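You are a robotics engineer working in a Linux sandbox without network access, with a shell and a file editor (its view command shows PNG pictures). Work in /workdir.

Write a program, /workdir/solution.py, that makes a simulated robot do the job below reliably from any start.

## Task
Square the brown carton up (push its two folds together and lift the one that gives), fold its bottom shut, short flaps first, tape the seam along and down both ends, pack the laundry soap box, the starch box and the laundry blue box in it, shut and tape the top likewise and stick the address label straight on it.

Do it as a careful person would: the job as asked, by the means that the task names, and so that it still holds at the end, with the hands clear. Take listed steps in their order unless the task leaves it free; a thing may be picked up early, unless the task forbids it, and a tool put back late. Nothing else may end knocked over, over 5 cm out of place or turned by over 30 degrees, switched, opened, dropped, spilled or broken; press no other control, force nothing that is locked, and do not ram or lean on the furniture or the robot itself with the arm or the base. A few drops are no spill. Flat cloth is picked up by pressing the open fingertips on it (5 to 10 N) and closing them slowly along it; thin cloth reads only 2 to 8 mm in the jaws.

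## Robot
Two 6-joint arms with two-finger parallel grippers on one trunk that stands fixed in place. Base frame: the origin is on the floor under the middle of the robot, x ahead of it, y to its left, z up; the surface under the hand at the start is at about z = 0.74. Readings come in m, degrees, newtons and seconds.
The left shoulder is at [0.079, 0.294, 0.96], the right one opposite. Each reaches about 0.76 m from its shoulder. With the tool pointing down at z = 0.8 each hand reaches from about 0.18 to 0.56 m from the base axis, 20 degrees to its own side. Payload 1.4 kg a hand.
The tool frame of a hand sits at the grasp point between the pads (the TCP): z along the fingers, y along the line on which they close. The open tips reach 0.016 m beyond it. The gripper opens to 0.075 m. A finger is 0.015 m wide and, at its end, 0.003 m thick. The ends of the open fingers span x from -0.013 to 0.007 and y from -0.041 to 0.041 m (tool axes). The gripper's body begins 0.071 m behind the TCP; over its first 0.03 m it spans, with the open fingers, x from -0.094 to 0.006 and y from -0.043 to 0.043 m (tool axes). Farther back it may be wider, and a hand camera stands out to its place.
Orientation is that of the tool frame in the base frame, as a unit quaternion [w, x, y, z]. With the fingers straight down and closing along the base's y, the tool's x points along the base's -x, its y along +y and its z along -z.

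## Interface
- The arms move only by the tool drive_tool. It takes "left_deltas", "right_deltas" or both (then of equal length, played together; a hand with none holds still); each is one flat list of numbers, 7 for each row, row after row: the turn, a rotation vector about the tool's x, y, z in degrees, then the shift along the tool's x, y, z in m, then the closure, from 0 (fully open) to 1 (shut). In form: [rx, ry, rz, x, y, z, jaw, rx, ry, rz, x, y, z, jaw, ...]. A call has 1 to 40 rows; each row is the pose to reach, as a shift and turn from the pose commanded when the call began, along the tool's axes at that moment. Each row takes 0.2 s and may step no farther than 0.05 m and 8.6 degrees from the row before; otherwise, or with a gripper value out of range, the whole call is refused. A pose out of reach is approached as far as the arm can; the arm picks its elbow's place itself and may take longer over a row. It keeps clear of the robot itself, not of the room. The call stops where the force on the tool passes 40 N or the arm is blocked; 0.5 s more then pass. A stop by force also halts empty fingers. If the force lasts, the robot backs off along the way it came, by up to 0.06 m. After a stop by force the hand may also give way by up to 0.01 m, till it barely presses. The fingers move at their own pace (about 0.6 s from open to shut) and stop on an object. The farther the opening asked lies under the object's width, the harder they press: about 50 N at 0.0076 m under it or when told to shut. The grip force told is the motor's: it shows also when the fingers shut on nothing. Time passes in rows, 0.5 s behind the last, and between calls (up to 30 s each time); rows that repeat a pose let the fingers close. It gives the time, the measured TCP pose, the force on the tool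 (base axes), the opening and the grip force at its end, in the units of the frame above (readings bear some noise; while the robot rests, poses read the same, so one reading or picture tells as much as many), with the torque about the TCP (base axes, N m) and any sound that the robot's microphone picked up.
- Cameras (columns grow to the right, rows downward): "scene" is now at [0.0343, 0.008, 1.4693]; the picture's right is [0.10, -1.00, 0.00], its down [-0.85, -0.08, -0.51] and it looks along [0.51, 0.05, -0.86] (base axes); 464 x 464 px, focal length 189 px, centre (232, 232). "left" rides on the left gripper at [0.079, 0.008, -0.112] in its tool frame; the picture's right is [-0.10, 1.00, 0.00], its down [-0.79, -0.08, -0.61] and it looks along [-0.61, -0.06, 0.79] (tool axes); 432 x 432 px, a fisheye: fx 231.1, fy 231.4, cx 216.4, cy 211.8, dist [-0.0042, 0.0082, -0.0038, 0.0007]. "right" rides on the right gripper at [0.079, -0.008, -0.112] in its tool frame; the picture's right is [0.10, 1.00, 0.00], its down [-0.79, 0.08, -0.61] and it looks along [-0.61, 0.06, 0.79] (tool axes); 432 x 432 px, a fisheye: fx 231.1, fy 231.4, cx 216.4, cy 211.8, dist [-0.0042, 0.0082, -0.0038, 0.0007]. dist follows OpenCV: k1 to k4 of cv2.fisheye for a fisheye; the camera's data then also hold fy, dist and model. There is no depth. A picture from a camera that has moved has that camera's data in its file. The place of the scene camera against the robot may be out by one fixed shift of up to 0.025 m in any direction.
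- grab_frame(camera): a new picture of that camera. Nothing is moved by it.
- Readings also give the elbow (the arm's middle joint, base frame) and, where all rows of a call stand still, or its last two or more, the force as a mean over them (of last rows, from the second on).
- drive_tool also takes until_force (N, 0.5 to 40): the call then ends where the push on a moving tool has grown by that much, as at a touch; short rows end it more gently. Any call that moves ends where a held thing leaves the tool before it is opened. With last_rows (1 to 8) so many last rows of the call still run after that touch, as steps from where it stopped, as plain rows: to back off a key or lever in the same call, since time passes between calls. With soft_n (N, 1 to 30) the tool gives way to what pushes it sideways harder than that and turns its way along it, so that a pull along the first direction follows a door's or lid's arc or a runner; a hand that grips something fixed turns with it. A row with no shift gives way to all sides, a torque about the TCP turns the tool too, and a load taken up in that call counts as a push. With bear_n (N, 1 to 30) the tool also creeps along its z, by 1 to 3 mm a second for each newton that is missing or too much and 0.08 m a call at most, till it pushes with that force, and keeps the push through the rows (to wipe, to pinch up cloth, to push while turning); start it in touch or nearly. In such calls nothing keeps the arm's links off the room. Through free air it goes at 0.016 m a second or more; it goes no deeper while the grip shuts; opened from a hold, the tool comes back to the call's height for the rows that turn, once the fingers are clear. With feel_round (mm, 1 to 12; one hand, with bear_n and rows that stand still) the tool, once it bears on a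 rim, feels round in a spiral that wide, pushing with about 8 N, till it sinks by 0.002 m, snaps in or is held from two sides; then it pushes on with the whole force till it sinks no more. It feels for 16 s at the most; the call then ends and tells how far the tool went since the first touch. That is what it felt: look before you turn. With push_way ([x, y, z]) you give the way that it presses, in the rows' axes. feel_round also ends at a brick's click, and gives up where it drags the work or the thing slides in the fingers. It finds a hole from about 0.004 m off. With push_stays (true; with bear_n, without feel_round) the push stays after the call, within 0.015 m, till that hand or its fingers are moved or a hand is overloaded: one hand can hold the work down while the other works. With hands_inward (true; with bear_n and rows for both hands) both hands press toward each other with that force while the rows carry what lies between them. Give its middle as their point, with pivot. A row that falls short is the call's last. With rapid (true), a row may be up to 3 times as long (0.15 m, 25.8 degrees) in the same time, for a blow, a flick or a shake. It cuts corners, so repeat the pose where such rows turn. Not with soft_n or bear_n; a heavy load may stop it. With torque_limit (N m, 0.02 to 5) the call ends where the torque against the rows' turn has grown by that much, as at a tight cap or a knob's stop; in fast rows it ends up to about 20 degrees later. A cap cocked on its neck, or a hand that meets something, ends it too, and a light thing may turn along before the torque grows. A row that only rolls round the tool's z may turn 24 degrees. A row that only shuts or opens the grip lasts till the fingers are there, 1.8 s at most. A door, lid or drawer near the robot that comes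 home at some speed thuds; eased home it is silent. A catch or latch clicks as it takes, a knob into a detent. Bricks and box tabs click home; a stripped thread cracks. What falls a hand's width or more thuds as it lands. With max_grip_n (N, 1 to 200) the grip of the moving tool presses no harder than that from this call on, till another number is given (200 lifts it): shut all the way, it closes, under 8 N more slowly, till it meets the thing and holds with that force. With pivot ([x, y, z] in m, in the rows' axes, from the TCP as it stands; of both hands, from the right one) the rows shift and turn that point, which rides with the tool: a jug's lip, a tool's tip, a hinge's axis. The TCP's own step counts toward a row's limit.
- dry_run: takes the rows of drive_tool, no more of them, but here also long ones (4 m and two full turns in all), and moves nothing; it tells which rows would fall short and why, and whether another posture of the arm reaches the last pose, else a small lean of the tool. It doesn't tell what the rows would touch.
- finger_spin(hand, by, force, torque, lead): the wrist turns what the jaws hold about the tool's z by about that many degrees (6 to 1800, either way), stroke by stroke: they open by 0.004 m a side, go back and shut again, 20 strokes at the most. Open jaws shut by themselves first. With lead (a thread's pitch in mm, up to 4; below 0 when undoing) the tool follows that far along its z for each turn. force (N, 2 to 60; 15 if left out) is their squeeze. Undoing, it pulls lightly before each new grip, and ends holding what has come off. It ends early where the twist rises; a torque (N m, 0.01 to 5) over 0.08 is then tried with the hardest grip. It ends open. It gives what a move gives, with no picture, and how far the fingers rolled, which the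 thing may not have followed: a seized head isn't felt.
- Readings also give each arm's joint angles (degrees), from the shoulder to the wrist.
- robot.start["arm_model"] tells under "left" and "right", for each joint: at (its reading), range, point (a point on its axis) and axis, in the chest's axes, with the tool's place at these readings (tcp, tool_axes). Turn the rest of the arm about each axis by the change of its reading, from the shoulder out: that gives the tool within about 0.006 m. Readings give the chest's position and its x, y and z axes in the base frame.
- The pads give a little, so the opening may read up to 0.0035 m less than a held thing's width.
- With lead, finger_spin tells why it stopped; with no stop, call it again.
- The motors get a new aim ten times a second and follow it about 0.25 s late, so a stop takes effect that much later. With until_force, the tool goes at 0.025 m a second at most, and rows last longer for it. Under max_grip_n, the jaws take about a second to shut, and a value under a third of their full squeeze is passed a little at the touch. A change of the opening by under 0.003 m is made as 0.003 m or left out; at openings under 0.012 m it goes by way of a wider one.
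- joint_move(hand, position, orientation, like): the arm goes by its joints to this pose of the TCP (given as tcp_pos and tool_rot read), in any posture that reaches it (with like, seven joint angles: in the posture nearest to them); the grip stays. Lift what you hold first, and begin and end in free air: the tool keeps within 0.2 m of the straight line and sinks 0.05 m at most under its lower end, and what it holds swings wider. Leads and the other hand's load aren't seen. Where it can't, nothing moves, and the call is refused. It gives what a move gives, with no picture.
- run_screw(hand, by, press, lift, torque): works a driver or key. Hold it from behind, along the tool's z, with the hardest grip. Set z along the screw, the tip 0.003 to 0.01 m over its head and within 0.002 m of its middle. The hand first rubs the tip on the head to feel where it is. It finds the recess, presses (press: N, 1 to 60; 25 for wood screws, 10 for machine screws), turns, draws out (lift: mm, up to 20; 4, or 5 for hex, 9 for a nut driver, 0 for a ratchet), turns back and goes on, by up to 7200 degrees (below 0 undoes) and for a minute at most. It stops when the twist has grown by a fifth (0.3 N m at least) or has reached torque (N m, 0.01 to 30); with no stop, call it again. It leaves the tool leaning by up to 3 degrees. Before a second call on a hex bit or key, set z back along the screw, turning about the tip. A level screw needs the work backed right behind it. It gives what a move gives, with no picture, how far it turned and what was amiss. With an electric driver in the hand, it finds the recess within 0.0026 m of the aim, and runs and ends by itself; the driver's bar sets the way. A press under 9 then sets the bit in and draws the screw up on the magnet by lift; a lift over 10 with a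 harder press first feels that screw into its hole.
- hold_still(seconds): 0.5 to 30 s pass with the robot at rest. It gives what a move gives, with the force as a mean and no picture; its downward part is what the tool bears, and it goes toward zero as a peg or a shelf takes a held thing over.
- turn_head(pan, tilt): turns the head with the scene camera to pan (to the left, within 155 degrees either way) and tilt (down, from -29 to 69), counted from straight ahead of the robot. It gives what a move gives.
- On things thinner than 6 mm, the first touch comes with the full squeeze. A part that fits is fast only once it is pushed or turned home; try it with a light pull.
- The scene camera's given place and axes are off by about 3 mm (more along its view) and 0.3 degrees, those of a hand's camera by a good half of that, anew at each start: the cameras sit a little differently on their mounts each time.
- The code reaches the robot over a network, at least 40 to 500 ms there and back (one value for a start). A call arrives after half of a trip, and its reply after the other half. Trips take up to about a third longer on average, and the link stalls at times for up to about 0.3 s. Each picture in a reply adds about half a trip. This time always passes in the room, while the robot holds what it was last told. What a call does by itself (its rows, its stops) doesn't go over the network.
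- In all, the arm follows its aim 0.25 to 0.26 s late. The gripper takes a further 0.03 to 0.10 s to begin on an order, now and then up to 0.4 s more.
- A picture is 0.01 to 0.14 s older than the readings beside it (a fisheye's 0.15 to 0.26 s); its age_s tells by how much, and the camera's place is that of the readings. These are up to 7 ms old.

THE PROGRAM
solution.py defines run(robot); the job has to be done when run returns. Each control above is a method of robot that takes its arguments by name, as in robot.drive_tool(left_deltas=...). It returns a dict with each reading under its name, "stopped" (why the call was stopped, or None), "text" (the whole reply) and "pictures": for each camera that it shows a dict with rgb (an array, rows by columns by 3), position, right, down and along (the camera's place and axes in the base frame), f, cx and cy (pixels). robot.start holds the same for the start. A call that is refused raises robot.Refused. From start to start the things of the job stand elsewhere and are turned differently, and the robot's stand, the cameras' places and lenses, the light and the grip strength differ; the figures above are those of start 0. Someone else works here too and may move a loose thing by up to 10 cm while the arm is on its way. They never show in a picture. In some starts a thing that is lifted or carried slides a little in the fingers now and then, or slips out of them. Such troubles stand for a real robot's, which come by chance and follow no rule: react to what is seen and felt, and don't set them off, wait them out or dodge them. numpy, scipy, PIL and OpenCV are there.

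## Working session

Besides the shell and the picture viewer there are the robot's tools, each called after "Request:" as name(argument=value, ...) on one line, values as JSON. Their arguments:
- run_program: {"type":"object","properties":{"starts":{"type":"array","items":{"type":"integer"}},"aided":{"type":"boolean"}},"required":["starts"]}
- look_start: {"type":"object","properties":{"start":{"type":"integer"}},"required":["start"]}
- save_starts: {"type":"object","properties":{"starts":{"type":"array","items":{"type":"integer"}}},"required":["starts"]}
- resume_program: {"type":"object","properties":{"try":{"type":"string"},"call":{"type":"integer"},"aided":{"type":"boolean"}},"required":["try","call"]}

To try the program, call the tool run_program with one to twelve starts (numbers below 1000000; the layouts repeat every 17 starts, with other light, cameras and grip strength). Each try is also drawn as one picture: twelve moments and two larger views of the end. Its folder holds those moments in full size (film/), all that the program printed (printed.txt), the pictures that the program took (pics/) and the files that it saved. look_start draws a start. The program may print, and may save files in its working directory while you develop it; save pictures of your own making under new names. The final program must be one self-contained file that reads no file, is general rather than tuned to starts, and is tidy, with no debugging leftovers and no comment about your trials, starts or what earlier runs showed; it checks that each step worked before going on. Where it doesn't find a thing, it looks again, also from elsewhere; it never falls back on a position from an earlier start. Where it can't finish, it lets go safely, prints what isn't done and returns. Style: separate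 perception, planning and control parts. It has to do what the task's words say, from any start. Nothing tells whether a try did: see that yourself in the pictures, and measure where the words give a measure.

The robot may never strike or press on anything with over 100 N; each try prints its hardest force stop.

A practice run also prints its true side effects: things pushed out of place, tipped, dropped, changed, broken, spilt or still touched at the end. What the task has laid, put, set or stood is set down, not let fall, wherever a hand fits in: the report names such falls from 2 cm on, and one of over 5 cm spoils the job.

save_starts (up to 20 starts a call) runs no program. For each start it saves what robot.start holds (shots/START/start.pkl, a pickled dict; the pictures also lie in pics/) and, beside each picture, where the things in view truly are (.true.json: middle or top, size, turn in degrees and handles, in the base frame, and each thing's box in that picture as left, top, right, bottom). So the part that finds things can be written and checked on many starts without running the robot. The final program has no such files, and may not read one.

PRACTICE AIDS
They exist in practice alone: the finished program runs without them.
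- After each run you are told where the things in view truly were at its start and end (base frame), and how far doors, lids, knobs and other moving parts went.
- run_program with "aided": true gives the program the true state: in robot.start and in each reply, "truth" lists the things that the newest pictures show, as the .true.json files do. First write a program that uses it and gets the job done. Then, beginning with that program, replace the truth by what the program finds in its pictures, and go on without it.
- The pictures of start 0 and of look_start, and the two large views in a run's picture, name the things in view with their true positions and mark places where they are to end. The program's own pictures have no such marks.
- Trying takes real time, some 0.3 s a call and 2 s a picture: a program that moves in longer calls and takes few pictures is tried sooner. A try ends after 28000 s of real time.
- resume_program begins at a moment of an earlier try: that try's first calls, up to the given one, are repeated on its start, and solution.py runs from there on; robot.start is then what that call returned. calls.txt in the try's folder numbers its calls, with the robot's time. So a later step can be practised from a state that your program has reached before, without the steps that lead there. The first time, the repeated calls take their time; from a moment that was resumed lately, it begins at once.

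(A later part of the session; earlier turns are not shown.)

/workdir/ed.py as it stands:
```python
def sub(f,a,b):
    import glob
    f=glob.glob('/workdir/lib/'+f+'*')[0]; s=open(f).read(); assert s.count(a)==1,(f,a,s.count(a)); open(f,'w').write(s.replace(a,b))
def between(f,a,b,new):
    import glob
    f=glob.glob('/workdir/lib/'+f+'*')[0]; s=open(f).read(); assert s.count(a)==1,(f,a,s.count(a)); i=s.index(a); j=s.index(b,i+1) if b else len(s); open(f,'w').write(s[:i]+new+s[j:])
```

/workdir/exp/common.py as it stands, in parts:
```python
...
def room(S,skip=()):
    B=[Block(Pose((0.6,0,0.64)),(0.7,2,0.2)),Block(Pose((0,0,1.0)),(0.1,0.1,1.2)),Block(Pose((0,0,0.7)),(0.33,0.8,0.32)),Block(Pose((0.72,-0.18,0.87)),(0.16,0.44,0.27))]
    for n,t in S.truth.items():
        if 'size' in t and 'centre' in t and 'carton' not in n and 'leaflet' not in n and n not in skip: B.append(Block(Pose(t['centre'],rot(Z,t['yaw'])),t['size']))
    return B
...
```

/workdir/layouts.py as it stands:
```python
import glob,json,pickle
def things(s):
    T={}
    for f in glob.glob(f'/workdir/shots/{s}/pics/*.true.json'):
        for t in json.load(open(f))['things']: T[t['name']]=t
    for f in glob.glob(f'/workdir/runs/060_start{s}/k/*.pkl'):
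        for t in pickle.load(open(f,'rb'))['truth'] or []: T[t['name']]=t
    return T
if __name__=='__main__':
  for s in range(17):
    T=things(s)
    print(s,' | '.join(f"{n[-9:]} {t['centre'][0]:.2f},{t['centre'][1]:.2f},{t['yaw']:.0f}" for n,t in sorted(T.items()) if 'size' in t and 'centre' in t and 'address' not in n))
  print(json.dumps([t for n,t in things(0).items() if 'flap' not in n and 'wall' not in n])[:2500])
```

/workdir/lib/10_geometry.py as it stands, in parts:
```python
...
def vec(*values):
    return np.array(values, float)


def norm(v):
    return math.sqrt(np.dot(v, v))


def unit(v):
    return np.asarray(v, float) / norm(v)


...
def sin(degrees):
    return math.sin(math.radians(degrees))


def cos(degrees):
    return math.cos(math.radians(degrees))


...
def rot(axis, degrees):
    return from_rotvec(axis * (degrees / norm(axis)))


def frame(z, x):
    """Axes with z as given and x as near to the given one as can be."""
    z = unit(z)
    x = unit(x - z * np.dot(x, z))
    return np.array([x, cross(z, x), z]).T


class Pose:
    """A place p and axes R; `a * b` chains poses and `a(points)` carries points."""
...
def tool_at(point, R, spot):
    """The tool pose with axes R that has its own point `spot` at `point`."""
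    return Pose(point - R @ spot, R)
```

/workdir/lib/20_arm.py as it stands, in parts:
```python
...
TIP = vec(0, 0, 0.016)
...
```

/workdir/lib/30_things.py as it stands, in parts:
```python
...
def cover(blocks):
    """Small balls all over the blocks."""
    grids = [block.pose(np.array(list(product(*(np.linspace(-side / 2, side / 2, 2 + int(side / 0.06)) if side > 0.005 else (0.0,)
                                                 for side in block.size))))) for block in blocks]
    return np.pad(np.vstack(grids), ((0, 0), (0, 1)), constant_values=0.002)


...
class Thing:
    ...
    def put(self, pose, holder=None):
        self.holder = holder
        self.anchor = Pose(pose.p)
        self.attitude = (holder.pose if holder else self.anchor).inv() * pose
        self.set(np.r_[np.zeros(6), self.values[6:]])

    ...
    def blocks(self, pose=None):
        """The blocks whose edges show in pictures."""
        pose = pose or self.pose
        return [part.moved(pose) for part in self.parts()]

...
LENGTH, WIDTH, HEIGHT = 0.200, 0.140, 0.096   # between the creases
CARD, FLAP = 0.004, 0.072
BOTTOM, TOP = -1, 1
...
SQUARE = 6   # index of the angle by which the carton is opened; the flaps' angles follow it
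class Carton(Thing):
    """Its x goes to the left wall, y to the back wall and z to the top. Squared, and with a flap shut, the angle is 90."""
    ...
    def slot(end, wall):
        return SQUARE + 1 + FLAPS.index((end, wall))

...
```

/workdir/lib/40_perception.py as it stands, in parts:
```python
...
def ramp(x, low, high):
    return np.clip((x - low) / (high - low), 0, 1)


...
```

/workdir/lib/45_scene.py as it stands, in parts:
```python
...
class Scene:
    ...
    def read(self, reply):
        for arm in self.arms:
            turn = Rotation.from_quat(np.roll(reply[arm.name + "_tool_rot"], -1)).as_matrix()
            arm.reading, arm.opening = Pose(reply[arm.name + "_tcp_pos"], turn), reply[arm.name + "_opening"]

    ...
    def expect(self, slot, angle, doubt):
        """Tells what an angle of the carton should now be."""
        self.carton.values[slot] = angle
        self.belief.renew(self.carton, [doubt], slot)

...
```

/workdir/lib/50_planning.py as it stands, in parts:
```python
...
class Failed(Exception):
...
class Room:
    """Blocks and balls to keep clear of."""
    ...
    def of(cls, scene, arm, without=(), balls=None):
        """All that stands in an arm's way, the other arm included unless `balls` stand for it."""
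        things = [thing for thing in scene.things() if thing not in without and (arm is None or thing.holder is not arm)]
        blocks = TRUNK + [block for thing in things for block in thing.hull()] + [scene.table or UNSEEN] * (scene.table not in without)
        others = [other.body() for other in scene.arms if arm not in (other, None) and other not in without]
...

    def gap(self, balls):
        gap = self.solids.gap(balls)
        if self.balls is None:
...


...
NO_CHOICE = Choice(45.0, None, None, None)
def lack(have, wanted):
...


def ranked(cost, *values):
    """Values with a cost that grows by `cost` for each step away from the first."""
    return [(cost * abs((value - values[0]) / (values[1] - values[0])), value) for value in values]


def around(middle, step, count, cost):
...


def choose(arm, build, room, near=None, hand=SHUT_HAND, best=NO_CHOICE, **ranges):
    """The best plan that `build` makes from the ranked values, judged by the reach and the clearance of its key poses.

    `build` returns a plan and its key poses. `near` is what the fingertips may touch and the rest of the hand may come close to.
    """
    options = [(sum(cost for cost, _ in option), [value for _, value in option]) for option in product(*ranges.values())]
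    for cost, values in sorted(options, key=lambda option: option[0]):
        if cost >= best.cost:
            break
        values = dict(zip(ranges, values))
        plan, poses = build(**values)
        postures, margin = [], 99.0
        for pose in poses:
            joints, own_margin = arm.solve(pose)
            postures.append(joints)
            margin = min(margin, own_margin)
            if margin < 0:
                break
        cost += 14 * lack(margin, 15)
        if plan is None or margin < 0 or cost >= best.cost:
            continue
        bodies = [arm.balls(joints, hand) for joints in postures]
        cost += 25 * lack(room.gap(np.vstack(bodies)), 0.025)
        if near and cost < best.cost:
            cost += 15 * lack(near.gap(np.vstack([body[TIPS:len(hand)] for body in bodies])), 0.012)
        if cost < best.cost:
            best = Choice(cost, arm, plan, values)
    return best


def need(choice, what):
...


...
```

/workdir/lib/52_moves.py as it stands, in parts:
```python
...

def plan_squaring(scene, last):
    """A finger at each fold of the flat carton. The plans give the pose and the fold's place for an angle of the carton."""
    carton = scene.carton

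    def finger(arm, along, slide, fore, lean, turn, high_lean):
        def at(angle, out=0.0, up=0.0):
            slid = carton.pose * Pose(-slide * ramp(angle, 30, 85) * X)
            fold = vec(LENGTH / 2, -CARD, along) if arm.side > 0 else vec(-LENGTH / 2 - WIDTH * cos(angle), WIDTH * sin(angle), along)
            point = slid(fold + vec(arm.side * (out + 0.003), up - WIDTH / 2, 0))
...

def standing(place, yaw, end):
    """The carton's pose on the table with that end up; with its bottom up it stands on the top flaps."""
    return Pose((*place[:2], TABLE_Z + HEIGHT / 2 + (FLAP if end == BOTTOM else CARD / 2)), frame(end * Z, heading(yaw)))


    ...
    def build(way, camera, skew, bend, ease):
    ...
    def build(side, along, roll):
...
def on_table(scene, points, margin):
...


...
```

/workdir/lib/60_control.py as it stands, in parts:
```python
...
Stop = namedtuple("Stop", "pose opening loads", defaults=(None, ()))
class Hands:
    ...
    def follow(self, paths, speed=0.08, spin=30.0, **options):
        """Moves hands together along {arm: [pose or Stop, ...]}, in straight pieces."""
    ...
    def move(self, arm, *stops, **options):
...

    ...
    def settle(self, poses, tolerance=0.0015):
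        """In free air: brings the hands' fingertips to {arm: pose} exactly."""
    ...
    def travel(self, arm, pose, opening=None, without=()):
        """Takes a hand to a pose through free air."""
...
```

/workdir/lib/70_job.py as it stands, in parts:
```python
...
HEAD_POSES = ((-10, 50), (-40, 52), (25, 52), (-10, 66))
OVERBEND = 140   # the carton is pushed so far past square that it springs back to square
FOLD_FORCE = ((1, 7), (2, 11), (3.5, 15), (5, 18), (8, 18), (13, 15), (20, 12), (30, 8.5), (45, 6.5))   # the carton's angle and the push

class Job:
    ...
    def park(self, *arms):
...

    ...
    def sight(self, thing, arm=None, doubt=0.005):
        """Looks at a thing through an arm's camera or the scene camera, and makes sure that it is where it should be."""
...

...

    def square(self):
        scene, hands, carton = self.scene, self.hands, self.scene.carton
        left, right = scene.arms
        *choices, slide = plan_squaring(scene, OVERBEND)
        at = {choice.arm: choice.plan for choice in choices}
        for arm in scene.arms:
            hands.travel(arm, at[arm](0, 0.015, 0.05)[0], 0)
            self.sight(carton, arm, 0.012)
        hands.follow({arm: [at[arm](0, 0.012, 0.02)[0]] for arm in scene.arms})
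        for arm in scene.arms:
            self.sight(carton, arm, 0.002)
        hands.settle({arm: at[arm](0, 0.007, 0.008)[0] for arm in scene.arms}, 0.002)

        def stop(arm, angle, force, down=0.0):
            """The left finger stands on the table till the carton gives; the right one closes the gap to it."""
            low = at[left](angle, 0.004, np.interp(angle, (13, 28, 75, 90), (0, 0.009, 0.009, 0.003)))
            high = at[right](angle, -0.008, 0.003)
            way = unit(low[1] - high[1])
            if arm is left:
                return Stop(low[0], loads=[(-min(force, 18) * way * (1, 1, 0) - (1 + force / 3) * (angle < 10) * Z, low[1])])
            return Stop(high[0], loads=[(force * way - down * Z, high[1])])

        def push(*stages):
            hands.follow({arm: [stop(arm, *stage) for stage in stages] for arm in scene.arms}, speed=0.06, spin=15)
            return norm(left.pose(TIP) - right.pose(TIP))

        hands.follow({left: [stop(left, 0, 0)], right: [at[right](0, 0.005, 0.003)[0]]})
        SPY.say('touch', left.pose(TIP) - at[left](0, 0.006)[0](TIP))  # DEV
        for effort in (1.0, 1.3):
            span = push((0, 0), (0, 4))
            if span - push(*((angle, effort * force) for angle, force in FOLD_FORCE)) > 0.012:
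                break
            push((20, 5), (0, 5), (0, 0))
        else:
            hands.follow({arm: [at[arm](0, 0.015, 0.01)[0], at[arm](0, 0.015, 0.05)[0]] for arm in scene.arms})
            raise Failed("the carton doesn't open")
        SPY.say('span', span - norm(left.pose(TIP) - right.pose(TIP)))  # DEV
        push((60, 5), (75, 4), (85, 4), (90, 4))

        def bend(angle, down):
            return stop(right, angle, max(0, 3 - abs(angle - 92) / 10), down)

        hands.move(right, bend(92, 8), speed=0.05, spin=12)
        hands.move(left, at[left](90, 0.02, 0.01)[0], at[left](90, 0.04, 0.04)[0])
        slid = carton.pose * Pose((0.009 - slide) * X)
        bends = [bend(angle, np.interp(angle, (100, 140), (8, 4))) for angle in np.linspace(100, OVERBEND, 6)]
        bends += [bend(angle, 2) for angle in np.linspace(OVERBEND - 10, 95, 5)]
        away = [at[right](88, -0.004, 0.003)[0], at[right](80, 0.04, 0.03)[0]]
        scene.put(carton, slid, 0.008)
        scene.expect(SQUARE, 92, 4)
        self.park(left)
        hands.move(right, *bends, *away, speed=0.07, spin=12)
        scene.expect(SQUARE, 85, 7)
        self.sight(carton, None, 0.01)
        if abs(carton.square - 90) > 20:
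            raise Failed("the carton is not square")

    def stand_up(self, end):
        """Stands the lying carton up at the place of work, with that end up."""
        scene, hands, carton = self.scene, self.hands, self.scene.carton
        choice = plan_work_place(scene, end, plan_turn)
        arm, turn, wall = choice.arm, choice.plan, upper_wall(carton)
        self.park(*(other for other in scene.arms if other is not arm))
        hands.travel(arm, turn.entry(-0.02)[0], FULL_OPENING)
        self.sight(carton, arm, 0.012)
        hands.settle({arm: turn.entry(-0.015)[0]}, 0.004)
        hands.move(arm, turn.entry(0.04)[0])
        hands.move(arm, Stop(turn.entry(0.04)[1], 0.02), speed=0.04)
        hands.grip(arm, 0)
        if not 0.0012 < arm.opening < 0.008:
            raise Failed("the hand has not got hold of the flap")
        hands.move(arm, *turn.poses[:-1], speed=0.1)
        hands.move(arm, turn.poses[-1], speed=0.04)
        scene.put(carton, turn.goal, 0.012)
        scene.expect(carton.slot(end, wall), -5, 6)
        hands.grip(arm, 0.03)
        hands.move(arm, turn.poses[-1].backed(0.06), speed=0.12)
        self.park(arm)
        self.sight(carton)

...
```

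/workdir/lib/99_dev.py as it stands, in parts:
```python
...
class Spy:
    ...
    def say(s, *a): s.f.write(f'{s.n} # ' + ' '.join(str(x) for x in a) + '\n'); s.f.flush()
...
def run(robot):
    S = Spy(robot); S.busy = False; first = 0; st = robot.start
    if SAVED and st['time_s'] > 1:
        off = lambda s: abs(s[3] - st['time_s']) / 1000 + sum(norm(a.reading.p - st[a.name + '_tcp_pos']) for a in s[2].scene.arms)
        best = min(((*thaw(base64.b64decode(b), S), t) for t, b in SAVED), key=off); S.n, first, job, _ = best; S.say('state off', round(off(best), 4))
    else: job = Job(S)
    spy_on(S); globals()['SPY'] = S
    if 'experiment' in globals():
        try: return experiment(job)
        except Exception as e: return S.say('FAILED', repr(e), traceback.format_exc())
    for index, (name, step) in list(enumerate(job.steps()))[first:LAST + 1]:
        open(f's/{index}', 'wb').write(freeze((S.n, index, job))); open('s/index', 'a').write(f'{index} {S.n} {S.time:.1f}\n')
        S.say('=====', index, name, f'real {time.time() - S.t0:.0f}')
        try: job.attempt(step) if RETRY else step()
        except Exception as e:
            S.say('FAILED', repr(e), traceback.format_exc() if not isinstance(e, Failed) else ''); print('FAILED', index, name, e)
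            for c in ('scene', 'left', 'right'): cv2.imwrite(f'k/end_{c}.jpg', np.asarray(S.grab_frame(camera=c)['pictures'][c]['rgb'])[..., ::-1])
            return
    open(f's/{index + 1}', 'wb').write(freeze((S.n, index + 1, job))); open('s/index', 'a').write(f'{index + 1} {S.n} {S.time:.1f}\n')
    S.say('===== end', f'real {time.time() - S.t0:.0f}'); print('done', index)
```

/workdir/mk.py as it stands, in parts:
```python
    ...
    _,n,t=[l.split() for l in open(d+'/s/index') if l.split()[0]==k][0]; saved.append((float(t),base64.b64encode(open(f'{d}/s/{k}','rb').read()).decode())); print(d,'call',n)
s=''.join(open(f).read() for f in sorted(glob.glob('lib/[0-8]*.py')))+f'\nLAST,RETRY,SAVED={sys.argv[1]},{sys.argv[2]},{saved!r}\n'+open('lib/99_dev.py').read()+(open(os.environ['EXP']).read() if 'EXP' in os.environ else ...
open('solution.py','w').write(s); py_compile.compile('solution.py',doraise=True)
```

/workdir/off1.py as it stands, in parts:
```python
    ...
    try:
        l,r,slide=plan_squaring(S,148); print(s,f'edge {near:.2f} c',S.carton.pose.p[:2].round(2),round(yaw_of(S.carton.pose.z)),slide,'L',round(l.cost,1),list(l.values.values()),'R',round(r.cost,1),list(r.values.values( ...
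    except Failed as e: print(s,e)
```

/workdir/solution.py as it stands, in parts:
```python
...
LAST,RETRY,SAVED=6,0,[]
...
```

```bash
cd /workdir && python3 - <<'E'
from ed import *
between('52','def plan_squaring','def standing','''TIP_CORNERS = TIP + np.array(list(product((-0.007, 0.007), (-0.003, 0.003), (0.0,))))
FLAT = 2   # the angle of the flat carton


def plan_squaring(scene, last):
    """A corner of a fingertip on each fold of the flat carton; as it opens, the carton is moved to where there is room.

    Returns each hand's choice, whose plan gives the pose and the fold's place for an angle, and the carton's shift.
    """
    carton = scene.carton

    def finger(arm, along, shift, fore, lean, turn, high_lean):
        def axes(outward, turn):
            return rot(Y, turn) @ rot(Z, -arm.side * outward) @ rot(X, -fore) @ frame(-Y, -Z)

        def foremost(R):
            corners = TIP_CORNERS @ R.T
            index = np.argmin(arm.side * corners[:, 0])
            return TIP_CORNERS[index], corners[index, 1] - corners[:, 1].min()

        def at(angle, out=0.0, up=0.0):
            moved, R = carton.pose * Pose(shift * ramp(angle, 30, 85)), axes(np.interp(angle, (12, 75), (lean, high_lean)), turn)
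            corner, height = foremost(R)
            fold = vec(LENGTH / 2, height - CARD, along) if arm.side > 0 else vec(-LENGTH / 2 - WIDTH * cos(angle), WIDTH * sin(angle), along)
            point = moved(fold + vec(arm.side * out, up - WIDTH / 2, 0))
            return tool_at(point, moved.R @ R, corner), point

        if max(foremost(axes(lean, turn + error))[1] for error in (-7, 7)) > 0.0055:
            return None, ()
        keys = ((FLAT, 0.012), (FLAT, 0.012, 0.04), (45,), (90,), (90, 0.03, 0.03) if arm.side > 0 else (last,))
        return at, (at(*key)[0] for key in keys)

    def place_cost(shift):
        shape, pose = Carton(), carton.pose * Pose(shift)
        shape.values[SQUARE] = last
        crowded = lack(others.gap(cover(shape.blocks(pose))), 0.025)
        return 25 * crowded + 15 * norm(shift) + 12 * lack(pose(-0.12 * Z)[0] - 0.22, 0.1) + 25 * (not on_table(scene, pose.p[None], 0.04))

    others, table = Room.of(scene, None, (carton, scene.table)), Room([scene.table])
    shifts = [vec(-slide, 0, ahead) for slide in np.arange(0, 0.14, 0.03) for ahead in np.arange(-0.03, 0.13, 0.03)]
    shifts = sorted(((place_cost(shift), shift) for shift in shifts), key=lambda item: item[0])
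    best = (2 * NO_CHOICE.cost, NO_CHOICE, NO_CHOICE)
    for (cost_a, shift), (cost_b, along) in product(shifts[:10], around(0, 0.03, 1, 1.5)):
        cost, choices = cost_a + cost_b, []
        for arm in scene.arms:
            if cost < best[0]:
                choices.append(choose(arm, partial(finger, arm, along, shift), others, table, best=NO_CHOICE._replace(cost=best[0] - cost),
                                      fore=ranked(0.7, 15, 0, 30, 45) + [(2, -15)], turn=ranked(0.0, 0, 15, -15) + [(1.5, 30), (1.5, -30)],
                                      lean=ranked(1.0, 38, 30, 46) + [(5.0, 22)],
                                      high_lean=ranked(1.0, 35, 45, 55, 65) if arm.side > 0 else ranked(1.0, 35, 25, 45)))
                cost += choices[-1].cost
        if cost < best[0] and all(choice.plan for choice in choices):
            best = (cost, *choices, shift)
    return need(best[1], "reach the left fold"), need(best[2], "reach the right fold"), best[3]


''')
sub('70',"FOLD_FORCE = ((1, 7), (2, 11), (3.5, 15), (5, 18), (8, 18), (13, 15), (20, 12), (30, 8.5), (45, 6.5))","FOLD_FORCE = ((2.5, 7), (3.5, 11), (5, 15), (7, 18), (10, 18), (15, 16), (21, 12.5), (30, 8.5), (45, 6.5))")
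between('70','    def square(self):','    def stand_up','''    def square(self):
        scene, hands, carton = self.scene, self.hands, self.scene.carton
        left, right = scene.arms
        *choices, shift = plan_squaring(scene, OVERBEND)
        at = {choice.arm: choice.plan for choice in choices}

        def stop(arm, angle, force, up=0.0, down=0.0):
            """The left finger stands on the table till the carton gives; the right one closes the gap to it."""
            low = at[left](angle, 0.002, np.interp(angle, (15, 28, 75, 90), (0, 0.009, 0.009, 0.003)))
            high = at[right](angle, -0.006, up)
            way = unit(low[1] - high[1])
            if arm is left:
                return Stop(low[0], loads=[(-min(force, 18) * way * (1, 1, 0) - (1 + force / 3) * (angle < 12) * Z, low[1])])
            return Stop(high[0], loads=[(force * way - down * Z, high[1])])

        def push(*stages):
            hands.follow({arm: [stop(arm, *stage) for stage in stages] for arm in scene.arms}, speed=0.06, spin=15)
            return norm(left.pose(TIP) - right.pose(TIP))

        for arm in scene.arms:
            hands.travel(arm, at[arm](FLAT, 0.015, 0.045)[0], 0)
            self.sight(carton, arm, 0.012)
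        for effort, up in ((1.0, 0.0), (1.2, -0.002), (1.3, 0.002)):
            hands.follow({arm: [at[arm](FLAT, 0.012, 0.015)[0]] for arm in scene.arms})
            for arm in scene.arms:
                self.sight(carton, arm, 0.003)
            hands.settle({left: at[left](FLAT, 0.005, 0.007)[0], right: at[right](FLAT, 0.008, up)[0]}, 0.0012)
            hands.move(left, stop(left, FLAT, 0))
            span = push((FLAT, 0, up), (FLAT, 4, up))
            SPY.say('touch', *(1000 * (arm.pose(TIP) - at[arm](FLAT)[0](TIP)) @ carton.pose.R for arm in scene.arms))  # DEV
            stages = [(angle, effort * force, up) for angle, force in FOLD_FORCE]
            push(*stages[:5])
            if span - push(*stages[5:]) > 0.012:
                break
            push((20, 5, up), (FLAT, 5, up), (FLAT, 0, up))
            hands.follow({arm: [at[arm](FLAT, 0.008, 0.008)[0]] for arm in scene.arms})
        else:
            raise Failed("the carton doesn't open")
        push((60, 5), (75, 4), (85, 4), (90, 4))

        def bend(angle, down):
            return stop(right, angle, max(0, 3 - abs(angle - 92) / 10), 0, down)

        hands.move(right, bend(92, 8), speed=0.05, spin=12)
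        hands.move(left, at[left](90, 0.02, 0.01)[0], at[left](90, 0.04, 0.04)[0])
        bends = [bend(angle, np.interp(angle, (100, 140), (8, 4))) for angle in np.linspace(100, OVERBEND, 6)]
        returns = [bend(angle, 2) for angle in np.linspace(OVERBEND - 10, 95, 5)]
        returns += [at[right](88, -0.002)[0], at[right](80, 0.04, 0.03)[0]]
        scene.put(carton, carton.pose * Pose(shift + 0.005 * X), 0.008)
        scene.expect(SQUARE, 92, 4)
        self.park(left)
        hands.move(right, *bends, speed=0.07, spin=12)
        hands.move(right, *returns, speed=0.07, spin=12)
        scene.expect(SQUARE, 80, 7)
        self.sight(carton, None, 0.01)
        if abs(carton.square - 90) > 22:
            raise Failed("the carton is not square")

''')
sub('70',"OVERBEND = 140 ","OVERBEND = 148 ")
sub('50',"""        plan, poses = build(**values)
        postures, margin = [], 99.0
""","""        plan, poses = build(**values)
        if plan is None:
            continue
        postures, margin = [], 99.0
""")
sub('50',"if plan is None or margin < 0 or cost >= best.cost:","if margin < 0 or cost >= best.cost:")
sub('50',"return [(cost * abs((value - values[0]) / (values[1] - values[0])), value) for value in values]","return [(cost * abs((value - values[0]) / (values[1] - values[0])), value) for value in values]")
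s=open('off1.py').read()
s=s.replace("l,r,slide=plan_squaring(S,148)","l,r,slide=plan_squaring(S,148); slide=slide.round(2)")
open('off1.py','w').write(s)
E
OMP_NUM_THREADS=1 python3 off1.py
```

```text
0 edge 0.27 c [ 0.44 -0.08] 2 [-0.06  0.    0.  ] L 0.0 [15, 0, 38, 35] R 0.7 [30, -15, 38, 35] 0.3
1 edge 0.29 c [ 0.55 -0.12] -32 [-0.09  0.    0.  ] L 8.0 [45, 30, 22, 35] R 0.1 [15, -15, 38, 35] 1.5
2 edge 0.33 c [ 0.46 -0.29] -3 [-0.12  0.    0.  ] L 2.8 [30, 15, 30, 45] R 0.0 [15, -15, 38, 35] 0.7
3 edge 0.24 c [ 0.4  -0.17] 29 [-0.    0.    0.03] L 0.0 [15, 0, 38, 35] R 9.4 [15, -30, 22, 35] 4.3
4 edge 0.27 c [ 0.47 -0.18] 6 [-0.09  0.    0.  ] L 3.7 [45, 15, 38, 35] R 14.3 [45, -30, 38, 35] 9.2
5 edge 0.27 c [ 0.42 -0.11] 34 [-0.03  0.    0.  ] L 0.8 [30, 0, 38, 35] R 1.0 [30, -15, 38, 35] 0.1
6 edge 0.24 c [ 0.53 -0.15] -34 [-0.09  0.    0.  ] L 8.5 [45, 30, 22, 35] R 0.0 [15, -15, 38, 35] 2.0
7 edge 0.24 c [ 0.41 -0.13] 15 [-0.06  0.    0.  ] L 3.1 [15, 15, 30, 35] R 6.7 [45, -15, 22, 35] 4.9
8 edge 0.28 c [ 0.45 -0.18] 20 [-0.06  0.    0.  ] L 0.7 [30, 15, 38, 35] R 43.1 [45, -15, 22, 35] 7.5
9 edge 0.17 c [ 0.38 -0.04] -13 [-0.09  0.    0.06] L 2.0 [30, 15, 30, 35] R 9.4 [0, 30, 22, 35] 7.9
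10 edge 0.16 c [0.32 0.01] 25 [-0.12  0.    0.03] L 9.5 [-15, -30, 22, 35] R 0.0 [15, 0, 38, 35] 0.8
11 edge 0.33 c [ 0.54 -0.09] -39 [-0.09  0.    0.  ] L 2.5 [45, 0, 30, 35] R 0.0 [15, 0, 38, 35] 0.2
```

```bash
cd /workdir && python3 - <<'E'
from ed import *
sub('99',"        try: job.attempt(step) if RETRY else step()","        globals()['MAX_ROWS'] = 3 if index in FINE else 40\n        try: job.attempt(step) if RETRY else step()")
s=open('mk.py').read()
s=s.replace("LAST,RETRY,SAVED={sys.argv[1]},","FINE,LAST,RETRY,SAVED=[{os.environ.get(\"FINE\",\"\")}],{sys.argv[1]},")
open('mk.py','w').write(s)
sub('70',"""        scene.expect(carton.slot(end, wall), -5, 6)
""","""        scene.expect(carton.slot(end, wall), -5, 6)
        scene.expect(SQUARE, carton.square, 8 if end == BOTTOM else 0.5)
""")
E
FINE=3 ./mk.py 6 0
```

```text
(no output)
```

Request:
run_program(starts=[0,9,12,14], aided=true)

```text
start 0: the program ran to its end; ended at 198 s after 112 calls; force stops 0; side effects: order carton back is still touched; picture: runs/069_start0/film.png
truly, at the start (base frame, m): brown carton middle [0.445, -0.088, 0.742], turned -88.0 degrees; laundry soap box middle [0.358, 0.17, 0.755], turned -145.0 degrees; brown carton inside top [0.403, -0.09, 0.813], turned -88.0 degrees; starch box middle [0.535, 0.088, 0.758], turned -168.0 degrees; laundry blue box middle [0.346, 0.267, 0.757], turned 44.0 degrees; address label middle [0.499, 0.217, 0.815], turned -71.0 degrees; brown carton left bottom flap middle [0.364, -0.061, 0.748], turned to 0.0 degrees (shut 90.0, open 0.0); label feeder middle [0.523, 0.225, 0.777], turned -71.0 degrees; brown carton front bottom flap middle [0.361, -0.092, 0.742], turned to 0.0 degrees (shut 90.0, open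 0.0); brown carton left wall middle [0.444, -0.058, 0.748], turned to 2.0 degrees (shut 90.0, open 0.0); brown carton back bottom flap middle [0.366, -0.231, 0.751], turned to 0.0 degrees (shut 90.0, open 0.0); brown carton back wall middle [0.45, -0.228, 0.751], turned to 178.0 degrees (shut 90.0, open 0.0); brown carton left top flap middle [0.524, -0.055, 0.748], turned to 0.0 degrees (shut 90.0, open 0.0); brown carton front top flap middle [0.529, -0.085, 0.742], turned to 0.0 degrees (shut 90.0, open 0.0); brown carton back top flap middle [0.534, -0.225, 0.751], turned to 0.0 degrees (shut 90.0, open 0.0)
truly, at the end (base frame, m): brown carton middle [0.293, -0.231, 0.859], turned -57.0 degrees; laundry soap box middle [0.358, 0.17, 0.755], turned -145.0 degrees; brown carton inside top [0.353, -0.192, 0.901], turned -57.0 degrees; starch box middle [0.535, 0.088, 0.758], turned -168.0 degrees; laundry blue box middle [0.346, 0.267, 0.757], turned 44.0 degrees; address label middle [0.499, 0.217, 0.815], turned -71.0 degrees; brown carton front bottom flap middle [0.292, -0.232, 0.943], turned to -1.3 degrees (shut 90.0, open 0.0); brown carton back wall middle [0.416, -0.158, 0.859], turned to 92.8 degrees (shut 90.0, open 0.0); brown carton back bottom flap middle [0.42, -0.156, 0.943], turned to -6.5 degrees (shut 90.0, open 0.0); brown carton left bottom flap middle [0.317, -0.14, 0.907], turned to 83.1 degrees (shut 90.0, open 0.0); brown carton left wall middle [0.299, -0.109, 0.859], turned to 87.2 degrees (shut 90.0, open 0.0); brown carton right bottom flap middle [0.393, -0.25, 0.913], turned to 74.0 degrees (shut 90.0, open 0.0); brown carton back top flap middle [0.416, -0.158, 0.775], turned to -0.2 degrees (shut 90.0, open 0.0); brown carton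 left top flap middle [0.299, -0.109, 0.779], turned to -0.0 degrees (shut 90.0, open 0.0); brown carton front top flap middle [0.293, -0.231, 0.775], turned to 1.1 degrees (shut 90.0, open 0.0); brown carton right top flap middle [0.41, -0.28, 0.779], turned to 0.0 degrees (shut 90.0, open 0.0)
truly, parts that move: brown carton left bottom flap turns from 90 (shut) to 0 (open) degrees: 0 at the start, 0 to 142.9 on the way, 83.1 at the end; brown carton front bottom flap turns from 90 (shut) to 0 (open) degrees: 0 at the start, -1.5 to 0.1 on the way, -1.3 at the end; brown carton left wall turns from 90 (shut) to 0 (open) degrees: 2 at the start, 2 to 135.1 on the way, 87.2 at the end; brown carton back bottom flap turns from 90 (shut) to 0 (open) degrees: 0 at the start, -18.9 to 0 on the way, -6.5 at the end; brown carton back wall turns from 90 (shut) to 0 (open) degrees: 178 at the start, 45 to 178 on the way, 92.8 at the end; brown carton left top flap turns from 90 (shut) to 0 (open) degrees: 0 at the start, 0 to 0 on the way, -0 at the end; brown carton front top flap turns from 90 (shut) to 0 (open) degrees: 0 at the start, 0 to 3.3 on the way, 1.1 at the end; brown carton back top flap turns from 90 (shut) to 0 (open) degrees: 0 at the start, -0.3 to 0.5 on the way, -0.2 at the end
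FAILED 6 fold the long flaps of the bottom the carton is not where it should be

start 9: the program ran to its end; ended at 88 s after 62 calls; force stops 0; side effects: none; picture: runs/069_start9/film.png
truly, at the start (base frame, m): brown carton middle [0.389, -0.046, 0.742], turned -104.0 degrees; laundry soap box middle [0.346, 0.198, 0.755], turned -71.0 degrees; brown carton inside top [0.348, -0.036, 0.813], turned -104.0 degrees; starch box middle [0.322, 0.378, 0.758], turned -30.0 degrees; laundry blue box middle [0.469, 0.107, 0.757], turned -4.0 degrees; address label middle [0.52, 0.222, 0.815], turned -98.0 degrees; brown carton back bottom flap middle [0.275, -0.162, 0.751], turned to 0.0 degrees (shut 90.0, open 0.0); brown carton front bottom flap middle [0.308, -0.026, 0.742], turned to 0.0 degrees (shut 90.0, open 0.0); brown carton left bottom flap middle [0.319, 0.002, 0.748], turned to 0.0 degrees (shut 90.0, open 0.0); brown carton back wall middle [0.356, -0.182, 0.751], turned to 178.0 degrees (shut 90.0, open 0.0); brown carton left wall middle [0.396, -0.017, 0.748], turned to 2.0 degrees (shut 90.0, open 0.0); brown carton left top flap middle [0.474, -0.035, 0.748], turned to 0.0 degrees (shut 90.0, open 0.0); brown carton back top flap middle [0.438, -0.202, 0.751], turned to 0.0 degrees (shut 90.0, open 0.0); brown carton front top flap middle [0.471, -0.066, 0.742], turned to 0.0 degrees (shut 90.0, open 0.0); blue tape gun middle [0.388, -0.403, 0.769], turned 5.0 degrees; leaflet middle [0.682, -0.115, 0.873], turned -95.0 degrees
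truly, at the end (base frame, m): laundry soap box middle [0.346, 0.198, 0.755], turned -71.0 degrees; brown carton inside top [0.357, -0.012, 0.813], turned -104.0 degrees; starch box middle [0.322, 0.378, 0.758], turned -30.0 degrees; laundry blue box middle [0.469, 0.107, 0.757], turned -4.0 degrees; address label middle [0.52, 0.222, 0.815], turned -98.0 degrees; brown carton left wall middle [0.405, 0.007, 0.748], turned to 2.0 degrees (shut 90.0, open 0.0); brown carton right wall middle [0.356, -0.187, 0.744], turned to 2.0 degrees (shut 90.0, open 0.0); brown carton left bottom flap middle [0.328, 0.026, 0.748], turned to 0.0 degrees (shut 90.0, open 0.0); brown carton right bottom flap middle [0.279, -0.167, 0.744], turned to -0.0 degrees (shut 90.0, open 0.0); brown carton left top flap middle [0.483, -0.013, 0.748], turned to -0.0 degrees (shut 90.0, open 0.0); brown carton back wall middle [0.364, -0.158, 0.751], turned to 178.0 degrees (shut 90.0, open 0.0); brown carton front bottom flap middle [0.317, -0.002, 0.742], turned to 0.0 degrees (shut 90.0, open 0.0); brown carton back bottom flap middle [0.282, -0.137, 0.751], turned to 0.0 degrees (shut 90.0, open 0.0); brown carton back top flap middle [0.445, -0.179, 0.751], turned to 0.0 degrees (shut 90.0, open 0.0); label feeder middle [0.546, 0.219, 0.777], turned -98.0 degrees; blue tape gun middle [0.349, -0.575, 0.769], turned 14.0 degrees
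truly, parts that move: brown carton back bottom flap turns from 90 (shut) to 0 (open) degrees: 0 at the start, 0 to 0 on the way, 0 at the end; brown carton front bottom flap turns from 90 (shut) to 0 (open) degrees: 0 at the start, 0 to 0 on the way, 0 at the end; brown carton left bottom flap turns from 90 (shut) to 0 (open) degrees: 0 at the start, 0 to 0 on the way, 0 at the end; brown carton back wall turns from 90 (shut) to 0 (open) degrees: 178 at the start, 178 to 178 on the way, 178 at the end; brown carton left wall turns from 90 (shut) to 0 (open) degrees: 2 at the start, 2 to 2 on the way, 2 at the end; brown carton left top flap turns from 90 (shut) to 0 (open) degrees: 0 at the start, 0 to 0 on the way, -0 at the end; brown carton back top flap turns from 90 (shut) to 0 (open) degrees: 0 at the start, 0 to 0 on the way, 0 at the end; brown carton front top flap turns from 90 (shut) to 0 (open) degrees: 0 at the start, 0 to 0 on the way, 0 at the end
FAILED 2 square the carton up the carton doesn't open

start 12: the program ran to its end; ended at 96 s after 58 calls; force stops 0; side effects: none; picture: runs/069_start12/film.png
truly, at the start (base frame, m): brown carton middle [0.47, -0.18, 0.742], turned -90.0 degrees; laundry soap box middle [0.326, 0.03, 0.755], turned -90.0 degrees; brown carton inside top [0.428, -0.18, 0.813], turned -90.0 degrees; starch box middle [0.353, 0.202, 0.758], turned 81.0 degrees; laundry blue box middle [0.465, 0.214, 0.757], turned -158.0 degrees; address label middle [0.58, 0.06, 0.815], turned -90.0 degrees; brown carton left bottom flap middle [0.39, -0.15, 0.748], turned to 0.0 degrees (shut 90.0, open 0.0); brown carton front bottom flap middle [0.386, -0.18, 0.742], turned to 0.0 degrees (shut 90.0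, open 0.0); brown carton left wall middle [0.47, -0.15, 0.748], turned to 2.0 degrees (shut 90.0, open 0.0); brown carton back bottom flap middle [0.386, -0.32, 0.751], turned to 0.0 degrees (shut 90.0, open 0.0); brown carton back wall middle [0.47, -0.32, 0.751], turned to 178.0 degrees (shut 90.0, open 0.0); brown carton left top flap middle [0.55, -0.15, 0.748], turned to 0.0 degrees (shut 90.0, open 0.0); brown carton front top flap middle [0.554, -0.18, 0.742], turned to 0.0 degrees (shut 90.0, open 0.0); brown carton back top flap middle [0.554, -0.32, 0.751], turned to 0.0 degrees (shut 90.0, open 0.0); label feeder middle [0.606, 0.06, 0.777], turned -90.0 degrees; blue tape gun middle [0.488, -0.553, 0.769], turned 5.0 degrees
truly, at the end (base frame, m): laundry soap box middle [0.326, 0.03, 0.755], turned -90.0 degrees; brown carton inside top [0.447, -0.13, 0.813], turned -99.0 degrees; starch box middle [0.353, 0.202, 0.758], turned 81.0 degrees; laundry blue box middle [0.465, 0.214, 0.757], turned -158.0 degrees; address label middle [0.58, 0.06, 0.815], turned -90.0 degrees; brown carton right wall middle [0.463, -0.299, 0.771], turned to 24.5 degrees (shut 90.0, open 0.0); brown carton back wall middle [0.469, -0.262, 0.804], turned to 155.5 degrees (shut 90.0, open 0.0); brown carton right top flap middle [0.542, -0.311, 0.771], turned to -0.0 degrees (shut 90.0, open 0.0); brown carton back top flap middle [0.551, -0.275, 0.804], turned to 0.0 degrees (shut 90.0, open 0.0); brown carton right bottom flap middle [0.384, -0.287, 0.771], turned to -0.0 degrees (shut 90.0, open 0.0); blue tape gun middle [0.441, -0.614, 0.769], turned 30.0 degrees; brown carton back bottom flap middle [0.386, -0.25, 0.804], turned to 0.0 degrees (shut 90.0, open 0.0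); brown carton front bottom flap middle [0.405, -0.124, 0.742], turned to 0.0 degrees (shut 90.0, open 0.0); brown carton left wall middle [0.494, -0.1, 0.774], turned to 24.5 degrees (shut 90.0, open 0.0); brown carton left top flap middle [0.573, -0.112, 0.774], turned to 0.0 degrees (shut 90.0, open 0.0); brown carton left bottom flap middle [0.415, -0.088, 0.774], turned to 0.0 degrees (shut 90.0, open 0.0)
truly, parts that move: brown carton left bottom flap turns from 90 (shut) to 0 (open) degrees: 0 at the start, 0 to 0 on the way, 0 at the end; brown carton front bottom flap turns from 90 (shut) to 0 (open) degrees: 0 at the start, 0 to 0 on the way, 0 at the end; brown carton left wall turns from 90 (shut) to 0 (open) degrees: 2 at the start, 2 to 71.2 on the way, 24.5 at the end; brown carton back bottom flap turns from 90 (shut) to 0 (open) degrees: 0 at the start, 0 to 0 on the way, 0 at the end; brown carton back wall turns from 90 (shut) to 0 (open) degrees: 178 at the start, 108.8 to 178 on the way, 155.5 at the end; brown carton left top flap turns from 90 (shut) to 0 (open) degrees: 0 at the start, 0 to 0 on the way, 0 at the end; brown carton front top flap turns from 90 (shut) to 0 (open) degrees: 0 at the start, 0 to 0 on the way, 0 at the end; brown carton back top flap turns from 90 (shut) to 0 (open) degrees: 0 at the start, 0 to 0 on the way, 0 at the end
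FAILED 2 square the carton up the carton is not where it should be

start 14: the program ran to its end; ended at 239 s after 137 calls; force stops 0; side effects: order carton back is still touched; picture: runs/069_start14/film.png
truly, at the start (base frame, m): brown carton middle [0.337, -0.164, 0.742], turned -75.0 degrees; laundry soap box middle [0.468, 0.249, 0.755], turned -4.0 degrees; brown carton inside top [0.296, -0.175, 0.813], turned -75.0 degrees; starch box middle [0.333, 0.058, 0.758], turned 55.0 degrees; laundry blue box middle [0.322, 0.25, 0.757], turned -122.0 degrees; address label middle [0.505, 0.065, 0.815], turned -85.0 degrees; brown carton left wall middle [0.329, -0.135, 0.748], turned to 2.0 degrees (shut 90.0, open 0.0); brown carton left top flap middle [0.406, -0.114, 0.748], turned to 0.0 degrees (shut 90.0, open 0.0); brown carton front top flap middle [0.418, -0.142, 0.742], turned to 0.0 degrees (shut 90.0, open 0.0); brown carton left bottom flap middle [0.252, -0.156, 0.748], turned to 0.0 degrees (shut 90.0, open 0.0); brown carton front bottom flap middle [0.256, -0.186, 0.742], turned to 0.0 degrees (shut 90.0, open 0.0); brown carton back wall middle [0.373, -0.299, 0.751], turned to 178.0 degrees (shut 90.0, open 0.0); brown carton back top flap middle [0.454, -0.278, 0.751], turned to 0.0 degrees (shut 90.0, open 0.0); brown carton back bottom flap middle [0.292, -0.321, 0.751], turned to 0.0 degrees (shut 90.0, open 0.0); label feeder middle [0.531, 0.067, 0.777], turned -85.0 degrees; blue tape gun middle [0.438, -0.503, 0.769], turned 5.0 degrees
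truly, at the end (base frame, m): brown carton middle [0.332, -0.233, 0.859], turned -43.0 degrees; laundry soap box middle [0.468, 0.249, 0.755], turned -4.0 degrees; brown carton inside top [0.381, -0.18, 0.901], turned -43.0 degrees; starch box middle [0.333, 0.058, 0.758], turned 55.0 degrees; laundry blue box middle [0.322, 0.25, 0.757], turned -122.0 degrees; address label middle [0.505, 0.065, 0.815], turned -85.0 degrees; brown carton back wall middle [0.435, -0.133, 0.859], turned to 92.9 degrees (shut 90.0, open 0.0); brown carton back bottom flap middle [0.439, -0.128, 0.942], turned to -10.3 degrees (shut 90.0, open 0.0); brown carton left bottom flap middle [0.333, -0.137, 0.913], turned to 73.8 degrees (shut 90.0, open 0.0); brown carton front bottom flap middle [0.331, -0.233, 0.943], turned to -1.3 degrees (shut 90.0, open 0.0); brown carton left wall middle [0.309, -0.113, 0.859], turned to 87.1 degrees (shut 90.0, open 0.0); brown carton right bottom flap middle [0.434, -0.228, 0.914], turned to 72.5 degrees (shut 90.0, open 0.0); brown carton back top flap middle [0.435, -0.132, 0.775], turned to -0.3 degrees (shut 90.0, open 0.0); brown carton left top flap middle [0.31, -0.113, 0.779], turned to 1.2 degrees (shut 90.0, open 0.0); brown carton right wall middle [0.458, -0.252, 0.859], turned to 87.1 degrees (shut 90.0, open 0.0); brown carton front top flap middle [0.332, -0.232, 0.775], turned to 1.1 degrees (shut 90.0, open 0.0)
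truly, parts that move: brown carton left wall turns from 90 (shut) to 0 (open) degrees: 2 at the start, 2 to 135 on the way, 87.1 at the end; brown carton left top flap turns from 90 (shut) to 0 (open) degrees: 0 at the start, 0 to 5.1 on the way, 1.2 at the end; brown carton front top flap turns from 90 (shut) to 0 (open) degrees: 0 at the start, 0 to 2.1 on the way, 1.1 at the end; brown carton left bottom flap turns from 90 (shut) to 0 (open) degrees: 0 at the start, 0 to 141.7 on the way, 73.8 at the end; brown carton front bottom flap turns from 90 (shut) to 0 (open) degrees: 0 at the start, -1.5 to 0.1 on the way, -1.3 at the end; brown carton back wall turns from 90 (shut) to 0 (open) degrees: 178 at the start, 45 to 178 on the way, 92.9 at the end; brown carton back top flap turns from 90 (shut) to 0 (open) degrees: 0 at the start, -0.5 to 0.7 on the way, -0.3 at the end; brown carton back bottom flap turns from 90 (shut) to 0 (open) degrees: 0 at the start, -26.8 to 0 on the way, -10.3 at the end
FAILED 6 fold the long flaps of the bottom the right hand finds no clear way
```

```bash
cd /workdir && cat > sq.sh <<'E'
#!/bin/bash
# sq.sh run step [regex]: compact log of one step
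sed -n "/===== $2 /,/===== $(($2+1)) /p" runs/$1*/log.txt | grep -v "${3:-zzz}" | sed -E 's/ t[0-9]+ drive//; s/ o0\.0//g; s/0\.([0-9]{3})/\1/g; s/ max_grip_n=200//; s/ A [-0-9 ]*$/&/' | cut -c1-${W:-150}
E
chmod +x sq.sh; for s in 9 12; do echo == $s; ./sq.sh 069_start$s 2 look | sed -n '2p;/touch/,+3p;/FAILED/p'; done; for s in 0 14; do ./sq.sh 069_start$s 2 | grep "touch\|plan"; done; ./sq.sh 069_start0 3 | sed -n '3p;/look/,$p'
```

```text
== 9
20 # plan_squaring left c4.6 fore=45 turn=30 lean=38 high_lean=35 right c0.7 fore=0 turn=15 lean=38 high_lean=35 (2s)
31 # touch [ 1.64  -862 -1.468] [ 3.496 -713 -1.906]
32 L8 R8 L[397 053 762 F -0 20 12] R[324 -286 770 F -4 -20 -1] 
33 L11 R11 L[410 047 763 F 1 13 -1] R[341 -280 845 F -2 -10 1] 
34 L12 R12 L[401 061 762 F -0 1 3] R[324 -290 753 F -1 -1 1] 
43 # touch [ 1.196 -1.631 -1.517] [ 5.06  -1.686 -816]
44 L9 R9 L[400 062 762 F 1 18 8] R[325 -276 769 F -4 -23 -2] 
45 L11 R11 L[415 054 763 F 1 16 2] R[343 -272 840 F -3 -12 2] 
46 L12 R12 L[405 068 762 F -2 2 3] R[325 -281 751 F -2 0 2] 
55 # touch [ 1.004 -1.194 -2.604] [ 4.992  323 -789]
56 L9 R9 L[403 072 761 F 4 18 10] R[327 -266 773 F -6 -22 -1] 
57 L12 R12 L[417 062 764 F 1 13 -2] R[344 -263 844 F -3 -11 2] 
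58 L12 R12 L[409 079 763 F 0 1 -0] R[328 -272 754 F -1 1 0] 
59 # FAILED Failed("the carton doesn't open") 
== 12
23 # plan_squaring left c0.7 fore=30 turn=15 lean=38 high_lean=35 right c1.7 fore=30 turn=-15 lean=30 high_lean=35 (0s)
35 # touch [ 2.685 -1.926 -2.427] [ 7.354 -2.127 -928]
36 L9 R9 L[460 -078 760 F -0 18 8] R[466 -412 773 F -0 -18 0] @471 -176 748 y-90 t3
37 L11 R11 L[460 -084 761 F -5 18 8] R[468 -409 846 F 1 -7 -0] @471 -178 769 y-90 t16
38 L12 R12 L[462 -071 758 F -0 1 5] R[468 -422 757 F -2 1 0] @470 -176 742 y-90 t0
46 # touch [ 1.629 -2.429 -3.001] [ 8.926 -3.379 -1.023]
47 L10 R10 L[461 -074 759 F -2 19 10] R[464 -406 771 F 1 -20 -1] sq9 @471 -171 742 y-90 t0
48 L12 R12 L[463 -095 769 F -2 11 1] R[468 -398 847 F -0 -7 2] sq48 @472 -195 746 y-90 t2
49 L8 R8 L[461 -161 764 F -3 6 -1] R[464 -364 888 F 1 -4 2] sq67 @469 -259 780 y-90 t20
55 # FAILED Failed('the carton is not where it should be') 
20 # plan_squaring left c1.0 fore=30 turn=15 lean=38 high_lean=35 right c0.0 fore=15 turn=0 lean=38 high_lean=35 (0s)
32 # touch [ 2.256 -1.521 -1.829] [ 6.55  -988 -609]
20 # plan_squaring left c3.2 fore=0 turn=-15 lean=30 high_lean=35 right c1.4 fore=45 turn=-15 lean=38 high_lean=35 (1s)
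32 # touch [ 3.488  2.35  -994] [1233 -082 -1.511]
44 # touch [ 2.915  1.615 -968] [11.623 -3.048 -1.751]
55 # touch [ 2.523  1.676 -2.081] [11.3   -391 -1.754]
41 # plan_work_place left c21.8 camera=1 skew=48 bend=-25 ease=0.5 (2s)
59 look left carton 155/0.90 [-2 4 -1] A 83 0 0 0 0 0 0 0 0
60 L2 L[299 -168 904 F 0 1 2 o73.1] 
61 L3 L[342 -163 906 F -1 2 2 o73.1] 
62 L2 L[357 -162 907 F -2 1 0 o73.1] 
63 L3 L[364 -165 914 F -0 -0 -3 o20.3] B0,-1,0,0 @455 -147 749 y-86 t4
64 L1 L[365 -167 923 F 0 -1 -1 o2.8] sq80 B0,-19,0,0 @453 -145 745 y-86 t4
65 L3 L[374 -166 947 F 0 0 -1 o2.4] sq81 B0,-16,0,0 @439 -144 761 y-84 t12
66 L3 L[394 -168 989 F -1 -0 -3 o2.4] sq80 B0,-8,0,0 @406 -148 798 y-79 t29
67 L3 L[416 -164 1.015 F -2 4 -1 o2.4] B0,-6,0,0 @394 -154 827 y-74 t41
68 L3 L[439 -157 1.020 F -3 5 -2 o2.4] @390 -158 839 y-69 t50
69 L3 L[464 -144 1.009 F 2 -2 2 o2.4] @376 -169 849 y-63 t66
70 L3 L[481 -128 977 F 1 0 2 o2.4] sq77 B0,-4,0,0 @361 -174 858 y-58 t86
71 L3 L[469 -124 974 F 4 -3 1 o2.4] sq76 B0,-3,0,0 @351 -182 859 y-52 t87
72 L3 L[470 -126 966 F -2 4 3 o2.4] sq75 B0,0,0,0 @350 -182 859 y-52 t90
73 L1 L[470 -125 966 F 1 -0 1 o29.7] sq74 B0,-4,0,0
74 L3 L[441 -089 999 F 2 -3 1 o29.7] 
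75 L1 L[441 -089 999 F 3 -2 0 o29.7] 
76 L3 L[442 -063 1.044 F 0 -0 -1 o29.7] @349 -183 859 y-52 t90
77 L3 L[492 064 1.029 F 0 0 -2 o29.7] 
78 L3 L[508 196 1.018 F 2 -2 2 o29.7] 
79 L3 L[479 329 1.006 F -2 0 -2 o29.7] 
80 L3 L[402 442 1.000 F -2 -0 -3 o29.7] 
81 L3 L[293 518 997 F 1 0 0 o29.7] 
82 L3 L[160 536 999 F 1 2 1 o29.7] 
83 L2 L[119 528 1.001 F 0 1 0 o29.7] 
84 look scene carton 115/0.84 [-2 6 1] A 74 0 -5 0 0 0 0 0 0
84 # ===== 4 fold a short flap of the bottom real 160
```

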